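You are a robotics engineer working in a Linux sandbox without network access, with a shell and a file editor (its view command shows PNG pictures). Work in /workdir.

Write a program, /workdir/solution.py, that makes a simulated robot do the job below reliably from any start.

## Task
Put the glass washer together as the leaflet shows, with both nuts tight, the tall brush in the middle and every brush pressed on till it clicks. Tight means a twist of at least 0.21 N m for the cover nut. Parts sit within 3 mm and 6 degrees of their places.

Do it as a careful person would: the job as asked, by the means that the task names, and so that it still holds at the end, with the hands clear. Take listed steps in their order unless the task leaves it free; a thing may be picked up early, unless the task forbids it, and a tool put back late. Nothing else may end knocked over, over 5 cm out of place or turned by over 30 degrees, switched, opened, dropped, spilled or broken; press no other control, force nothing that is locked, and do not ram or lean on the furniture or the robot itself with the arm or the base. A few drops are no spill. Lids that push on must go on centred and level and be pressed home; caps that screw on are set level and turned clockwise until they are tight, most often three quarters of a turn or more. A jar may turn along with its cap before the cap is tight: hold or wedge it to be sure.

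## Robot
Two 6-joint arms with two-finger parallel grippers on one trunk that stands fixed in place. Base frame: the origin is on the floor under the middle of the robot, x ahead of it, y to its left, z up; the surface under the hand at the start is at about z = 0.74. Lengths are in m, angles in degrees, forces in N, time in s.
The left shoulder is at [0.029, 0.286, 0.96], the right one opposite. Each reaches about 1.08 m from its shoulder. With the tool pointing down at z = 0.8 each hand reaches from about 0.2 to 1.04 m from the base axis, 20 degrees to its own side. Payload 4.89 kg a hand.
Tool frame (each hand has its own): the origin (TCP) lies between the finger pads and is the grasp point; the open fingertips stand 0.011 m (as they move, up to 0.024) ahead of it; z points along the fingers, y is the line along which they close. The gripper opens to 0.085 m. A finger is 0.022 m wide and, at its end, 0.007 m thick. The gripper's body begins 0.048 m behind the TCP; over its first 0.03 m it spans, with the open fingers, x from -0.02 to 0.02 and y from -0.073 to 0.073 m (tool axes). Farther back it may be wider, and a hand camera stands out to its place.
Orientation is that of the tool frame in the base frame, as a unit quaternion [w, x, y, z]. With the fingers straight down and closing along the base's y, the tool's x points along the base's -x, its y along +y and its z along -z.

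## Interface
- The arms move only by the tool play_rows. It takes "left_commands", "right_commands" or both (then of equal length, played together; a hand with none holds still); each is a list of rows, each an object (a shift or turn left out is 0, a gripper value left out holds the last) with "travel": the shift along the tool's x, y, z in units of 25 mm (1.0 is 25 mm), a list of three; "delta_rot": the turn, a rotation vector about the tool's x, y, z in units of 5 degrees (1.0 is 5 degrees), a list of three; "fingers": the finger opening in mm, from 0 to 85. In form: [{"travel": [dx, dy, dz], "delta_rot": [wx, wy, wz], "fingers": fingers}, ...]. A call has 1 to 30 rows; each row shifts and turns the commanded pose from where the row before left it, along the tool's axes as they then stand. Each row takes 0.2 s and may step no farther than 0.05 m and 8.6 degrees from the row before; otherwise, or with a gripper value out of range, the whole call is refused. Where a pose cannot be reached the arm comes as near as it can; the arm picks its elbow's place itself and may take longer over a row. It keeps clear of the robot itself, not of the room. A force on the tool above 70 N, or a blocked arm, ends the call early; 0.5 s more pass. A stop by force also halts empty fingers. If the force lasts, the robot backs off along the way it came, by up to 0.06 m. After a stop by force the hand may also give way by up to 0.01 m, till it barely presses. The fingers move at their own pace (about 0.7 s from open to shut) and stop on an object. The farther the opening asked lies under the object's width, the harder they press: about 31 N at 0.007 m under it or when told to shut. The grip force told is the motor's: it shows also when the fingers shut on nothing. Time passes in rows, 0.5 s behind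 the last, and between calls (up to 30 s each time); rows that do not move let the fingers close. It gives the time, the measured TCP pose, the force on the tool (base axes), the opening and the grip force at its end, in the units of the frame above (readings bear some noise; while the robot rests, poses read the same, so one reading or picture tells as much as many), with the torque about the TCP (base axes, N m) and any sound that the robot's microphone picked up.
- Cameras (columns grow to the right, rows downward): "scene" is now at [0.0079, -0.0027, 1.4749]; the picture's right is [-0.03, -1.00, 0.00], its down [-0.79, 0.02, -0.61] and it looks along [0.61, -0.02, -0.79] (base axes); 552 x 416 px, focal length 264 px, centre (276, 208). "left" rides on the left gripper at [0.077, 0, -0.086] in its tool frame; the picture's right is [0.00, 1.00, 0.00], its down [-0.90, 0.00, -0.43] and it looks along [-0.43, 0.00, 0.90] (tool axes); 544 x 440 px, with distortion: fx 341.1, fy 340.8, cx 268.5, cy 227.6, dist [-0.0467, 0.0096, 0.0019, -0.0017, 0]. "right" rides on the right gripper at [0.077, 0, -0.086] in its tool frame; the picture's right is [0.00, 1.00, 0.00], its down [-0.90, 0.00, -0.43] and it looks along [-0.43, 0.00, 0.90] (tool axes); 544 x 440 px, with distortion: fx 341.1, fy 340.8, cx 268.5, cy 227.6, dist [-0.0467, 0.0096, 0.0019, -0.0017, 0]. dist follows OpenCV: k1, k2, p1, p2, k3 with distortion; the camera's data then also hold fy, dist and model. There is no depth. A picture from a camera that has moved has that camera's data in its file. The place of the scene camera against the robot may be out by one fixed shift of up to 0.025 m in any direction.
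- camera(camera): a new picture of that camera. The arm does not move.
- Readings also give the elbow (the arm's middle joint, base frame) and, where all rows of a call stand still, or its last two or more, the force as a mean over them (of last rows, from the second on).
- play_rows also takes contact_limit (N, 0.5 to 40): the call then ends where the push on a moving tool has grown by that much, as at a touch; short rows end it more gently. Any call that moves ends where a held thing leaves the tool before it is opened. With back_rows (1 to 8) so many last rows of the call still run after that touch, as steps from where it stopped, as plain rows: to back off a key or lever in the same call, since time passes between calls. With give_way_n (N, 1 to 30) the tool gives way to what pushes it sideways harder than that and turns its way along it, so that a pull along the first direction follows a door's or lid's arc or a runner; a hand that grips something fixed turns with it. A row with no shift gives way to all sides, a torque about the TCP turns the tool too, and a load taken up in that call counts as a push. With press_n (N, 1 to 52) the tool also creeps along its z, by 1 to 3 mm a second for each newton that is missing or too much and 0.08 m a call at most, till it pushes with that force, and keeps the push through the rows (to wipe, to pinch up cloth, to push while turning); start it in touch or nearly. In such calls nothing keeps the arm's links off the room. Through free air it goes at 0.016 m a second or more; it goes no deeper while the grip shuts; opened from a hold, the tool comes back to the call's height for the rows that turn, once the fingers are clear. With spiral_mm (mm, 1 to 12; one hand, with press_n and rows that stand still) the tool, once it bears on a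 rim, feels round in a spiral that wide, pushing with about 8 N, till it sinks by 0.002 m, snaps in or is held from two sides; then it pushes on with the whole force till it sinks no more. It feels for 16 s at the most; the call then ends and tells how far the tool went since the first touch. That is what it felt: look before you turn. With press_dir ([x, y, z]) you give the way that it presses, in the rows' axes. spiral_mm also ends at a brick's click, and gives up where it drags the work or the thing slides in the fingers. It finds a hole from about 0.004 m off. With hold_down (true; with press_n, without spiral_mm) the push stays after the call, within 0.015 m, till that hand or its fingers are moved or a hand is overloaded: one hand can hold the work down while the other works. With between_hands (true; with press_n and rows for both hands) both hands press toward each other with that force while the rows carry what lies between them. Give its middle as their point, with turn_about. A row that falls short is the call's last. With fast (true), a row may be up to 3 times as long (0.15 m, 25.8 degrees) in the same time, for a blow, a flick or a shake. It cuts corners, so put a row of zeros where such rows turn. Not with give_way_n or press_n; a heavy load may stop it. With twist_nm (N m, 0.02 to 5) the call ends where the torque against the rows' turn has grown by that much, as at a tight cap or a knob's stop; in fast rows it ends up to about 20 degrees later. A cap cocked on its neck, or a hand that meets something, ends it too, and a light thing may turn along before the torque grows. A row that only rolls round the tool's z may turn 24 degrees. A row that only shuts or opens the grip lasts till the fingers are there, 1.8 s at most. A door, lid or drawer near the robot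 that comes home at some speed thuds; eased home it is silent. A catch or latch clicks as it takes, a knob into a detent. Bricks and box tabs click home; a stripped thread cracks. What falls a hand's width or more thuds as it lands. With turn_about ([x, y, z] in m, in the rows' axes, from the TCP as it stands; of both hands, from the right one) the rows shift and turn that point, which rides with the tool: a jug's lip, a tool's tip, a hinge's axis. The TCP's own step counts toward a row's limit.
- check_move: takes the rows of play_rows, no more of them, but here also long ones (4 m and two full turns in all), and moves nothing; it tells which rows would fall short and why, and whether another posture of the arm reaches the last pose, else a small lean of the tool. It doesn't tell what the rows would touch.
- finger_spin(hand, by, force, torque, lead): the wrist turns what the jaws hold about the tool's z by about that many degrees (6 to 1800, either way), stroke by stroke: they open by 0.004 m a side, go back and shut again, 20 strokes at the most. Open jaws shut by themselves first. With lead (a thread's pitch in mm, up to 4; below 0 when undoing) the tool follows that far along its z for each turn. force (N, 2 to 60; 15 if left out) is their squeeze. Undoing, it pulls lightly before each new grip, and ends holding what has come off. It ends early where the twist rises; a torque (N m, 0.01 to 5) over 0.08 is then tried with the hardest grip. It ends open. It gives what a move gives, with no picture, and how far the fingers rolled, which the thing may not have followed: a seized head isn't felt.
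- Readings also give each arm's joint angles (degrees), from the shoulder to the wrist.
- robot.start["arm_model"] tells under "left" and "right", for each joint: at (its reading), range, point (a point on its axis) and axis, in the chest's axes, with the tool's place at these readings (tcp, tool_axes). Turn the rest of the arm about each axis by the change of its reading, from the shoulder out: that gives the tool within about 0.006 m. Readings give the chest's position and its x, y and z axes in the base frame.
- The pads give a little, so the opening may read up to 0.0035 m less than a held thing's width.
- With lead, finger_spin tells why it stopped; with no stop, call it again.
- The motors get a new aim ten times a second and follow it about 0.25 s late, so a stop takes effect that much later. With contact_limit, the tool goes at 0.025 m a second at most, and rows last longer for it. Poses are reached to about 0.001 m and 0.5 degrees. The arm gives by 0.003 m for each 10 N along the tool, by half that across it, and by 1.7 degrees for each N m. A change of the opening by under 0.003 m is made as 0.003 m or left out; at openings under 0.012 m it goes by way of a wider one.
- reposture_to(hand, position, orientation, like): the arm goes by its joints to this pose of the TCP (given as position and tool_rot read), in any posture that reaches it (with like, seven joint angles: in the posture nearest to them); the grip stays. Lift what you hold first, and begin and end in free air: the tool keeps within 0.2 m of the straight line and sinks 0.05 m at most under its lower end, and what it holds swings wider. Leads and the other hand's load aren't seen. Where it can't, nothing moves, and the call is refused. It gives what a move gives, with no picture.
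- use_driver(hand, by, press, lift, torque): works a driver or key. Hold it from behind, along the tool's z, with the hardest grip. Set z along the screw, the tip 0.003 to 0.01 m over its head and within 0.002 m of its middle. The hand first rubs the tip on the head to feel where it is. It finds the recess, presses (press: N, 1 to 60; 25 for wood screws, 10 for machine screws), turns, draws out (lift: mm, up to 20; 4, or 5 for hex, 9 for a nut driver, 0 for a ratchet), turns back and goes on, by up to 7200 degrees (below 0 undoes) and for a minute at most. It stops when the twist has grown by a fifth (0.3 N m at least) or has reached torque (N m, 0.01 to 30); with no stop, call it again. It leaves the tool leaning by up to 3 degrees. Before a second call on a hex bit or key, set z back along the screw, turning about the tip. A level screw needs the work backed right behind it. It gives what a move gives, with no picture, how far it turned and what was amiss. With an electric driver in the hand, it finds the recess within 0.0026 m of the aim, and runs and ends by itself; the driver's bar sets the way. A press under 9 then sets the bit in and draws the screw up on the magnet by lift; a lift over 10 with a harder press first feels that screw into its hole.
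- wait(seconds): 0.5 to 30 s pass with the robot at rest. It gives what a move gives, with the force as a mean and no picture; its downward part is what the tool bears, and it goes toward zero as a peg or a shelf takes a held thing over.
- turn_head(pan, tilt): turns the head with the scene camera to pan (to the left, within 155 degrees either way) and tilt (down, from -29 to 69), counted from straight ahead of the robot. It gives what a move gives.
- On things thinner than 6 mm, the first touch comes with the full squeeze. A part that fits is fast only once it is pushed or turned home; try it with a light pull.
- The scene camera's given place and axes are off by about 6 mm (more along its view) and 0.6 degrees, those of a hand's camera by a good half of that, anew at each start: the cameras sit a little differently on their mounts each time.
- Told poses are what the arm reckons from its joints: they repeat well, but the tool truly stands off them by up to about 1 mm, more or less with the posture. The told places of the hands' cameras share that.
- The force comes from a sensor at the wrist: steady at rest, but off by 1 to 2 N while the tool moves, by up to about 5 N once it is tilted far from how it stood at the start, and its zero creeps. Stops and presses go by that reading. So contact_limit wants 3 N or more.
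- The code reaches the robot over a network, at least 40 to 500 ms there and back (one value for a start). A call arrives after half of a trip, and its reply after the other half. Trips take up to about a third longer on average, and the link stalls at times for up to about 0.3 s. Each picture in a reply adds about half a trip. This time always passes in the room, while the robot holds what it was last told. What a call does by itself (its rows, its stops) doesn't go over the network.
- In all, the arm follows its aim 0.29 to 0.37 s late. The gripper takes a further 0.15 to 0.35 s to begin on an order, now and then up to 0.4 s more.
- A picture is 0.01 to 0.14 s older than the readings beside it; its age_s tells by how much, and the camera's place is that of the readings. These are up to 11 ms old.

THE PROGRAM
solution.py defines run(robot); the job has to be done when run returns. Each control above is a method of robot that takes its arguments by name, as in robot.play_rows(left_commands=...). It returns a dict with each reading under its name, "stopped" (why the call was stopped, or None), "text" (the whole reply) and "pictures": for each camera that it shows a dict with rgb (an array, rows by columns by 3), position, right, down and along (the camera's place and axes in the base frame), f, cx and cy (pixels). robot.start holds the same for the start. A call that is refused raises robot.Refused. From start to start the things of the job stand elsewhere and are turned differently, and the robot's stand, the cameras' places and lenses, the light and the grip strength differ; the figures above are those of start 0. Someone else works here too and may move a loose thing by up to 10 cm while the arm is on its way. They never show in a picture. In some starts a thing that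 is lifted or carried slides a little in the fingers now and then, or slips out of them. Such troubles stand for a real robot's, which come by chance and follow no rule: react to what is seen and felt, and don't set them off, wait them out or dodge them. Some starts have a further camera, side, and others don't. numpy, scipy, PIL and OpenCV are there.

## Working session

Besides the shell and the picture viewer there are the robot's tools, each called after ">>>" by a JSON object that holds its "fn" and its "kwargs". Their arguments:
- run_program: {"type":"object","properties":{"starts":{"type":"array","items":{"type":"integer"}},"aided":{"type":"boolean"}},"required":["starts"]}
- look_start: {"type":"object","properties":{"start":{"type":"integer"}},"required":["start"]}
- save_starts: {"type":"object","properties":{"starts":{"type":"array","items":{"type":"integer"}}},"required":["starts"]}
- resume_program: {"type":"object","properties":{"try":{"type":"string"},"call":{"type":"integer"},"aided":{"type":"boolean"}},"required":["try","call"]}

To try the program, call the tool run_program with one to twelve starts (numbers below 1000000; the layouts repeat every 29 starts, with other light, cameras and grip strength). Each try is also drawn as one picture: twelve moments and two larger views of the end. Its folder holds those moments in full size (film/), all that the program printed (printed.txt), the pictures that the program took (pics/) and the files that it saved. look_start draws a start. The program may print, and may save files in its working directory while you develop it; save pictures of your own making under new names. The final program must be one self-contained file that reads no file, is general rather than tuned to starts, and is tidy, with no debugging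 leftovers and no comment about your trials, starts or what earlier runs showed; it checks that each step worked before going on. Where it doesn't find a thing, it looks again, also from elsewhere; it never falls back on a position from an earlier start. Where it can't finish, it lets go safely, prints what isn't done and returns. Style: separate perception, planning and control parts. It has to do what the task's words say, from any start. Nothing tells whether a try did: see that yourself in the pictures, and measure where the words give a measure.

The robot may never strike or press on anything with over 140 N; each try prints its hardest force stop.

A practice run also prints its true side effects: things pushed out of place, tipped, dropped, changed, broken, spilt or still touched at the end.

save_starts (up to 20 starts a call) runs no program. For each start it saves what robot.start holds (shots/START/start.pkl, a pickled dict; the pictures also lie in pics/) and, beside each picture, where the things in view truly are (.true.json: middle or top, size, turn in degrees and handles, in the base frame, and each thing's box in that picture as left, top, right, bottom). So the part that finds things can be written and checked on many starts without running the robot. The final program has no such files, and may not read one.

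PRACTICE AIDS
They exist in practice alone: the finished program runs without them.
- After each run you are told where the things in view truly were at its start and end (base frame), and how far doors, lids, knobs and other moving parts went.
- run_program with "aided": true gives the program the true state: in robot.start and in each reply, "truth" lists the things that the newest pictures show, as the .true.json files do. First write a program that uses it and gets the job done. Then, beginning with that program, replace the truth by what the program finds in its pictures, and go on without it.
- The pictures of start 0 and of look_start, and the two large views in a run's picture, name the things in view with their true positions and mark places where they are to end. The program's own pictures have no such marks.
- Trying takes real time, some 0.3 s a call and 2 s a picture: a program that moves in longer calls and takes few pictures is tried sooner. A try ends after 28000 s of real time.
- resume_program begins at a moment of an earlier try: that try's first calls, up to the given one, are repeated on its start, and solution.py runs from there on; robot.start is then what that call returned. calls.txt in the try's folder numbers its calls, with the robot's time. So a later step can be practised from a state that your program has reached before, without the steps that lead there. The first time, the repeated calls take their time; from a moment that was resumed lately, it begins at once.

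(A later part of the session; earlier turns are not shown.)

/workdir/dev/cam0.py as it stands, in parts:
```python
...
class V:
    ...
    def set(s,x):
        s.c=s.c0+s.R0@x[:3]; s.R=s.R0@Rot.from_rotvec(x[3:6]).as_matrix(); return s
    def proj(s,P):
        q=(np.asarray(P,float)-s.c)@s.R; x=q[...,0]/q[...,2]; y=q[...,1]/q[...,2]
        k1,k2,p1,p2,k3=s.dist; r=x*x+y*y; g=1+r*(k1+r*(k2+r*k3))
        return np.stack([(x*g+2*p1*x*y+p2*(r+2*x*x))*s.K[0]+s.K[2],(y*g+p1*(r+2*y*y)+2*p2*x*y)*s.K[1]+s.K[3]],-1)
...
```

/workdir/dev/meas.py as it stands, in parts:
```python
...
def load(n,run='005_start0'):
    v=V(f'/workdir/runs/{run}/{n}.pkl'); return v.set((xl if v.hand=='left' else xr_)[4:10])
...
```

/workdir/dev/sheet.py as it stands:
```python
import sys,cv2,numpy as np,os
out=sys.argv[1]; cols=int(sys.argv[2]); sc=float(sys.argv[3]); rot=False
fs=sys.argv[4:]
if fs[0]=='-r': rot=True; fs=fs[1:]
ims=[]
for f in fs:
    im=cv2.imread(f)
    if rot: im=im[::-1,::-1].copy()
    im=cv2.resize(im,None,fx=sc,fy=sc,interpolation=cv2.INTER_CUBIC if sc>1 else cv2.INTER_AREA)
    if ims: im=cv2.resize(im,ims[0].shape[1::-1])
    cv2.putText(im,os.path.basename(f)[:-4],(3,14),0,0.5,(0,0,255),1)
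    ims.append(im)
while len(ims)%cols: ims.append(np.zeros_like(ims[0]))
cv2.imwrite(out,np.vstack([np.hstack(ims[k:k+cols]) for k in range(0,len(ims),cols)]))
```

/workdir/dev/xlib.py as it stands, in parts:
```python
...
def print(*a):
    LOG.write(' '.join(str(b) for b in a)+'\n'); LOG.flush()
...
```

View /tmp/s.png

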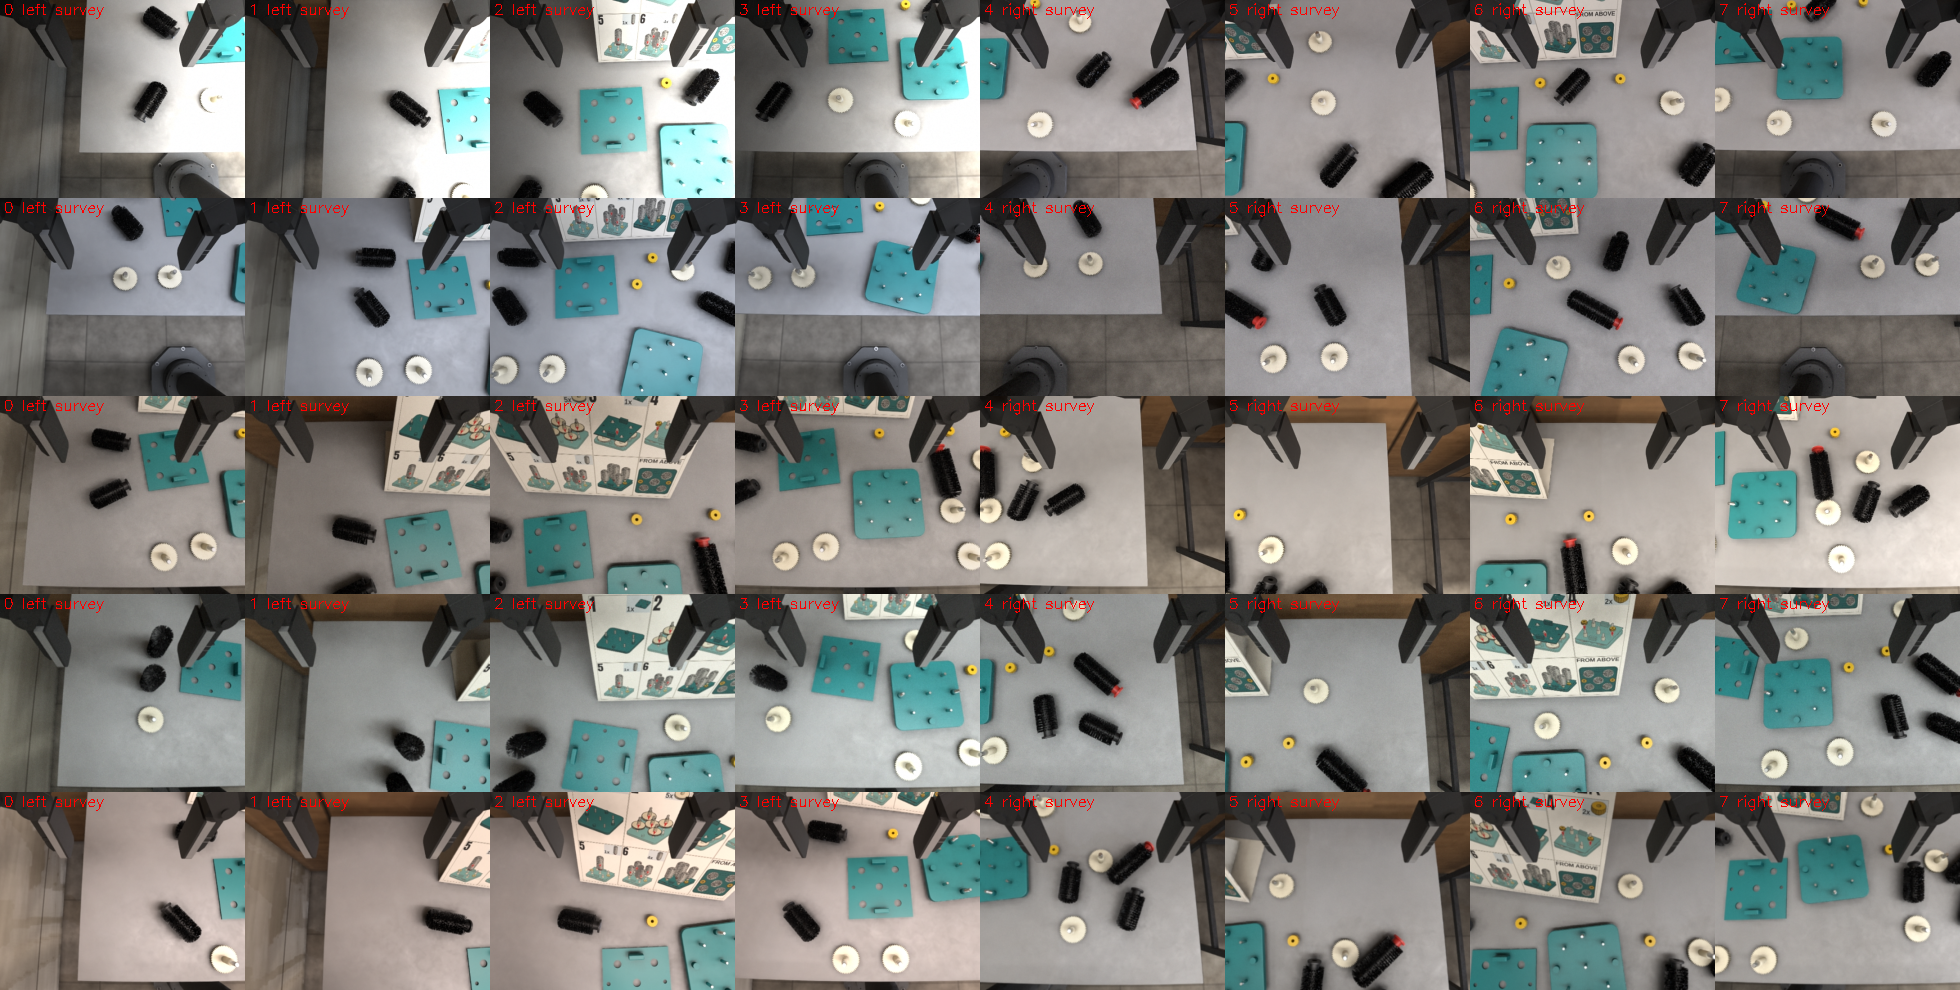

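View /tmp/s2.png

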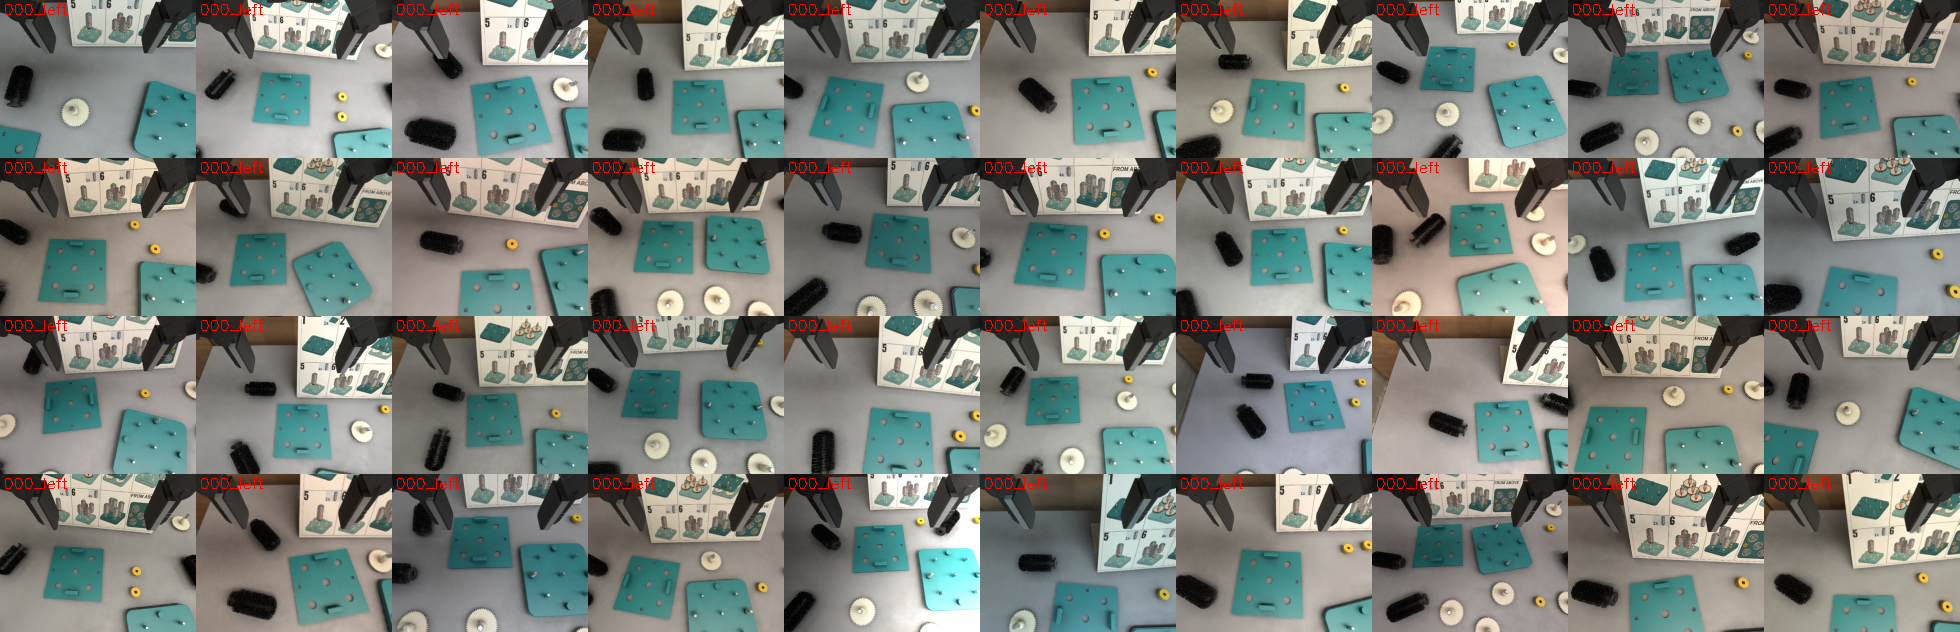

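```bash
cd /workdir && cat > dev/colstat.py <<'E'
import sys; sys.path.insert(0,'dev')
from cam0 import *
import glob
class P(V):
    def __init__(s,p):
        s.rgb=p['rgb']; s.c0=np.array(p['position']); R=np.array([p['right'],p['down'],p['along']]).T
        u,_,v=np.linalg.svd(R); s.R0=u@v
        s.K=np.array([p['f'],p['fy'],p['cx'],p['cy']]); s.dist=np.array(p['dist']); s.set(np.zeros(6))
def samp(v,pts):
    uv=v.proj(pts); im=cv2.blur(v.rgb.astype(np.float32),(3,3))
    ok=(uv[:,0]>3)&(uv[:,0]<540)&(uv[:,1]>3)&(uv[:,1]<436)
    uv=uv[ok].astype(int); return im[uv[:,1],uv[:,0]]
def ring(c,r,z): a=np.linspace(0,6.28,40); return np.c_[c[0]+r*np.cos(a),c[1]+r*np.sin(a),np.full(40,z)]
for f in sorted(glob.glob('runs/012*/data.pkl')):
    d=pickle.load(open(f,'rb')); print(f); seen=set()
    for s in d['shots']:
        if 'target' not in s: continue
        t=s['target']; key=(t['name'],s['side'])
        if key in seen: continue
        seen.add(key); v=P(s['pic']); c=t['centre']
        r,z,R={'brush gear':(0.022,0.75,0.06),'cover nut':(0.009,0.757,0.035),'gear cover':(0.03,0.744,0.15)}.get(t['name'],(0.01,0.79,0.1))
        a=np.median(samp(v,ring(c,r,z)),0); b=np.median(samp(v,ring(c,R,0.74)),0); q=np.log(a+4)-np.log(b+4)
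        print('  %-5s %-12s'%(s['side'],t['name']),a.round(),b.round(),'L %.2f rg %.2f bg %.2f'%(q[1],q[0]-q[1],q[2]-q[1]))
L=pickle.load(open('dev/layouts.pkl','rb'))
print(type(L)); 
for k in list(L)[:29]:
    for t in (L[k].values() if isinstance(L[k],dict) else L[k]):
        if t['name']=='leaflet': print(k,t['centre'],t['size'],t['yaw'],end=' | ')
print(d['shots'][0]['pic']['right'],d['shots'][0]['pic']['position'],d['start']['left_tool_rot'])
E
python dev/colstat.py
```

```text
runs/012_start12/data.pkl
  left  cover nut    [254. 200.  54.] [178. 162. 154.] L 0.21 rg 0.14 bg -1.20
  left  brush gear   [254. 232. 198.] [197. 181. 174.] L 0.24 rg 0.00 bg -0.11
  left  gear cover   [ 91. 169. 165.] [187. 172. 167.] L -0.02 rg -0.69 bg 0.01
  left  short brush  [18. 16. 15.] [170. 156. 149.] L -2.09 rg 0.04 bg -0.00
  right tall brush   [20. 20. 19.] [141. 137. 134.] L -1.79 rg 0.00 bg 0.01
  right short brush  [31. 30. 29.] [166. 163. 160.] L -1.60 rg 0.01 bg 0.01
  right brush gear   [181. 167. 144.] [126. 121. 117.] L 0.32 rg 0.04 bg -0.11
  right cover nut    [180. 140.  33.] [118. 113. 110.] L 0.20 rg 0.20 bg -1.33
runs/012_start15/data.pkl
  left  cover nut    [212. 167.  42.] [143. 140. 136.] L 0.17 rg 0.21 bg -1.29
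  left  brush gear   [230. 218. 188.] [172. 168. 164.] L 0.25 rg 0.03 bg -0.12
  left  gear cover   [ 72. 155. 154.] [169. 166. 161.] L -0.06 rg -0.75 bg 0.02
  left  short brush  [21. 20. 20.] [170. 168. 164.] L -1.98 rg 0.04 bg 0.05
  right brush gear   [223. 208. 177.] [147. 141. 134.] L 0.38 rg 0.03 bg -0.11
  right short brush  [23. 22. 21.] [171. 165. 159.] L -1.87 rg 0.01 bg -0.00
  right tall brush   [24. 22. 21.] [150. 144. 140.] L -1.73 rg 0.02 bg -0.01
  right cover nut    [190. 149.  32.] [127. 120. 114.] L 0.21 rg 0.19 bg -1.40
runs/012_start26/data.pkl
  left  cover nut    [208. 172.  46.] [137. 140. 149.] L 0.20 rg 0.21 bg -1.32
  left  gear cover   [ 61. 142. 153.] [156. 161. 167.] L -0.12 rg -0.77 bg 0.04
  left  brush gear   [199. 196. 184.] [153. 156. 166.] L 0.22 rg 0.04 bg -0.12
  left  short brush  [11. 12. 13.] [139. 142. 151.] L -2.23 rg 0.00 bg 0.02
  right brush gear   [207. 195. 174.] [152. 149. 151.] L 0.26 rg 0.04 bg -0.13
  right short brush  [20. 18. 19.] [159. 155. 157.] L -1.97 rg 0.03 bg 0.03
  right tall brush   [19. 18. 18.] [163. 160. 162.] L -2.03 rg 0.03 bg -0.01
runs/012_start34/data.pkl
  left  gear cover   [ 68. 145. 144.] [138. 141. 138.] L 0.03 rg -0.71 bg 0.02
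  left  brush gear   [216. 206. 180.] [165. 163. 161.] L 0.23 rg 0.03 bg -0.12
  left  short brush  [16. 16. 16.] [169. 166. 162.] L -2.14 rg -0.00 bg 0.01
  right tall brush   [20. 19. 18.] [168. 162. 160.] L -1.98 rg 0.01 bg -0.01
  right short brush  [22. 22. 22.] [160. 153. 151.] L -1.81 rg -0.01 bg 0.01
  right brush gear   [203. 188. 166.] [140. 134. 134.] L 0.33 rg 0.03 bg -0.12
  right cover nut    [196. 153.  44.] [137. 131. 130.] L 0.15 rg 0.20 bg -1.17
runs/012_start4/data.pkl
  left  gear cover   [ 63. 140. 141.] [147. 152. 151.] L -0.08 rg -0.74 bg 0.01
  left  short brush  [22. 22. 21.] [149. 151. 150.] L -1.78 rg 0.02 bg -0.02
  left  brush gear   [210. 206. 181.] [157. 160. 159.] L 0.25 rg 0.04 bg -0.12
  right short brush  [13. 14. 14.] [162. 164. 163.] L -2.25 rg -0.02 bg -0.00
  right tall brush   [18. 18. 18.] [160. 161. 159.] L -2.00 rg 0.01 bg 0.01
  right brush gear   [205. 198. 174.] [140. 142. 139.] L 0.33 rg 0.04 bg -0.11
  right cover nut    [192. 157.  36.] [126. 127. 124.] L 0.21 rg 0.21 bg -1.36
runs/012_start9/data.pkl
  left  cover nut    [215. 165.  40.] [143. 135. 129.] L 0.20 rg 0.20 bg -1.31
  left  brush gear   [210. 191. 163.] [155. 146. 140.] L 0.26 rg 0.03 bg -0.11
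  left  gear cover   [ 58. 123. 120.] [134. 127. 120.] L -0.03 rg -0.78 bg 0.02
  left  short brush  [10.  9.  9.] [137. 131. 124.] L -2.36 rg 0.08 bg 0.04
  right short brush  [24. 22. 21.] [191. 182. 173.] L -1.96 rg 0.02 bg -0.01
  right brush gear   [210. 191. 161.] [151. 143. 136.] L 0.28 rg 0.04 bg -0.12
  right cover nut    [236. 182.  42.] [157. 149. 140.] L 0.20 rg 0.20 bg -1.33
  right tall brush   [23. 21. 20.] [170. 162. 156.] L -1.89 rg 0.03 bg -0.00
<class 'dict'>
0 [0.918, 0.031, 0.873] [0.42, 0.193, 0.265] -90.0 | 1 [0.865, 0.042, 0.873] [0.42, 0.193, 0.265] -97.0 | 2 [0.903, 0.091, 0.873] [0.42, 0.193, 0.265] -90.0 | 3 [0.917, 0.126, 0.873] [0.42, 0.193, 0.265] -87.0 | 4 [0.812, -0.042, 0.873] [0.42, 0.193, 0.265] -88.0 | 5 [0.943, -0.039, 0.873] [0.42, 0.193, 0.265] -88.0 | 6 [0.819, 0.017, 0.873] [0.42, 0.193, 0.265] -86.0 | 7 [0.939, 0.048, 0.873] [0.42, 0.193, 0.265] -89.0 | 8 [0.905, 0.169, 0.873] [0.42, 0.193, 0.265] -88.0 | 9 [0.825, 0.161, 0.873] [0.42, 0.193, 0.265] -93.0 | 10 [0.824, 0.029, 0.873] [0.42, 0.193, 0.265] -84.0 | 11 [0.817, -0.027, 0.873] [0.42, 0.193, 0.265] -97.0 | 12 [0.821, 0.001, 0.873] [0.42, 0.193, 0.265] -98.0 | 13 [0.848, 0.042, 0.873] [0.42, 0.193, 0.265] -88.0 | 14 [0.954, 0.096, 0.873] [0.42, 0.193, 0.265] -89.0 | 15 [0.789, 0.166, 0.873] [0.42, 0.193, 0.265] -89.0 | 16 [0.901, 0.129, 0.873] [0.42, 0.193, 0.265] -86.0 | 17 [0.922, 0.101, 0.873] [0.42, 0.193, 0.265] -87.0 | 18 [0.82, -0.057, 0.873] [0.42, 0.193, 0.265] -81.0 | 19 [0.826, 0.082, 0.873] [0.42, 0.193, 0.265] -87.0 | 20 [0.818, 0.114, 0.873] [0.42, 0.193, 0.265] -86.0 | 21 [0.835, 0.074, 0.873] [0.42, 0.193, 0.265] -91.0 | 22 [0.843, 0.12, 0.873] [0.42, 0.193, 0.265] -89.0 | 23 [0.91, 0.176, 0.873] [0.42, 0.193, 0.265] -86.0 | 24 [0.856, 0.114, 0.873] [0.42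, 0.193, 0.265] -96.0 | 25 [0.873, 0.042, 0.873] [0.42, 0.193, 0.265] -90.0 | 27 [0.814, 0.055, 0.873] [0.42, 0.193, 0.265] -93.0 | 28 [0.817, 0.015, 0.873] [0.42, 0.193, 0.265] -91.0 | [0.0004 1.     0.0057] [0.4009 0.4194 1.1799] [0.0, -0.001, 1.0, 0.0]
```

```bash
cd /workdir && ls runs/006_start0/*.pkl runs/007_start0/*.pkl runs/008_start0/*.pkl runs/011_start0/*.pkl | xargs -n1 basename | tr '\n' ' '; python dev/sheet.py /tmp/s.png 4 0.9 -r runs/006_start0/g_pre.png runs/006_start0/g_up.png runs/007_start0/gh3.png runs/007_start0/c_hover.png runs/008_start0/n_pre.png runs/008_start0/n_hover.png runs/011_start0/t_hover.png runs/011_start0/s_hover.png 2>&1 | tail -1
```

```text
g1_done.pkl g2_done.pkl g_grip.pkl g_hover.pkl g_pre.pkl g_spiral.pkl mesh0.pkl mesh1.pkl mesh2.pkl mesh3.pkl mesh4.pkl mesh5.pkl c_down.pkl c_hover.pkl c_mid.pkl c_pre.pkl c_up.pkl cover_done.pkl gears_done.pkl gh-1-1.pkl gh-11.pkl gh00.pkl gh1-1.pkl gh11.pkl n_hover.pkl n_on.pkl n_pre.pkl n_side0.pkl n_side1.pkl n_side2.pkl n_side3.pkl n_side4.pkl n_side5.pkl n_side6.pkl n_side7.pkl n_side8.pkl n_up.pkl sA.pkl sA1.pkl sA2.pkl sA3.pkl sB0.pkl sB1.pkl sB2.pkl shover.pkl soff.pkl spr.pkl spre.pkl ssp.pkl sup.pkl tA.pkl tA1.pkl tA2.pkl tA3.pkl tB0.pkl tB1.pkl tB2.pkl thover.pkl toff.pkl tpr.pkl tpre.pkl tsp.pkl tup.pkl TypeError: 'NoneType' object is not subscriptable
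```

```bash
cd /workdir && python dev/sheet.py /tmp/s.png 4 0.9 -r runs/006_start0/g_pre.png runs/006_start0/g_grip.png runs/007_start0/gh-11.png runs/007_start0/c_hover.png runs/008_start0/n_up.png runs/008_start0/n_hover.png runs/011_start0/thover.png runs/011_start0/shover.png 2>&1 | tail -1
```

```text
(no output)
```

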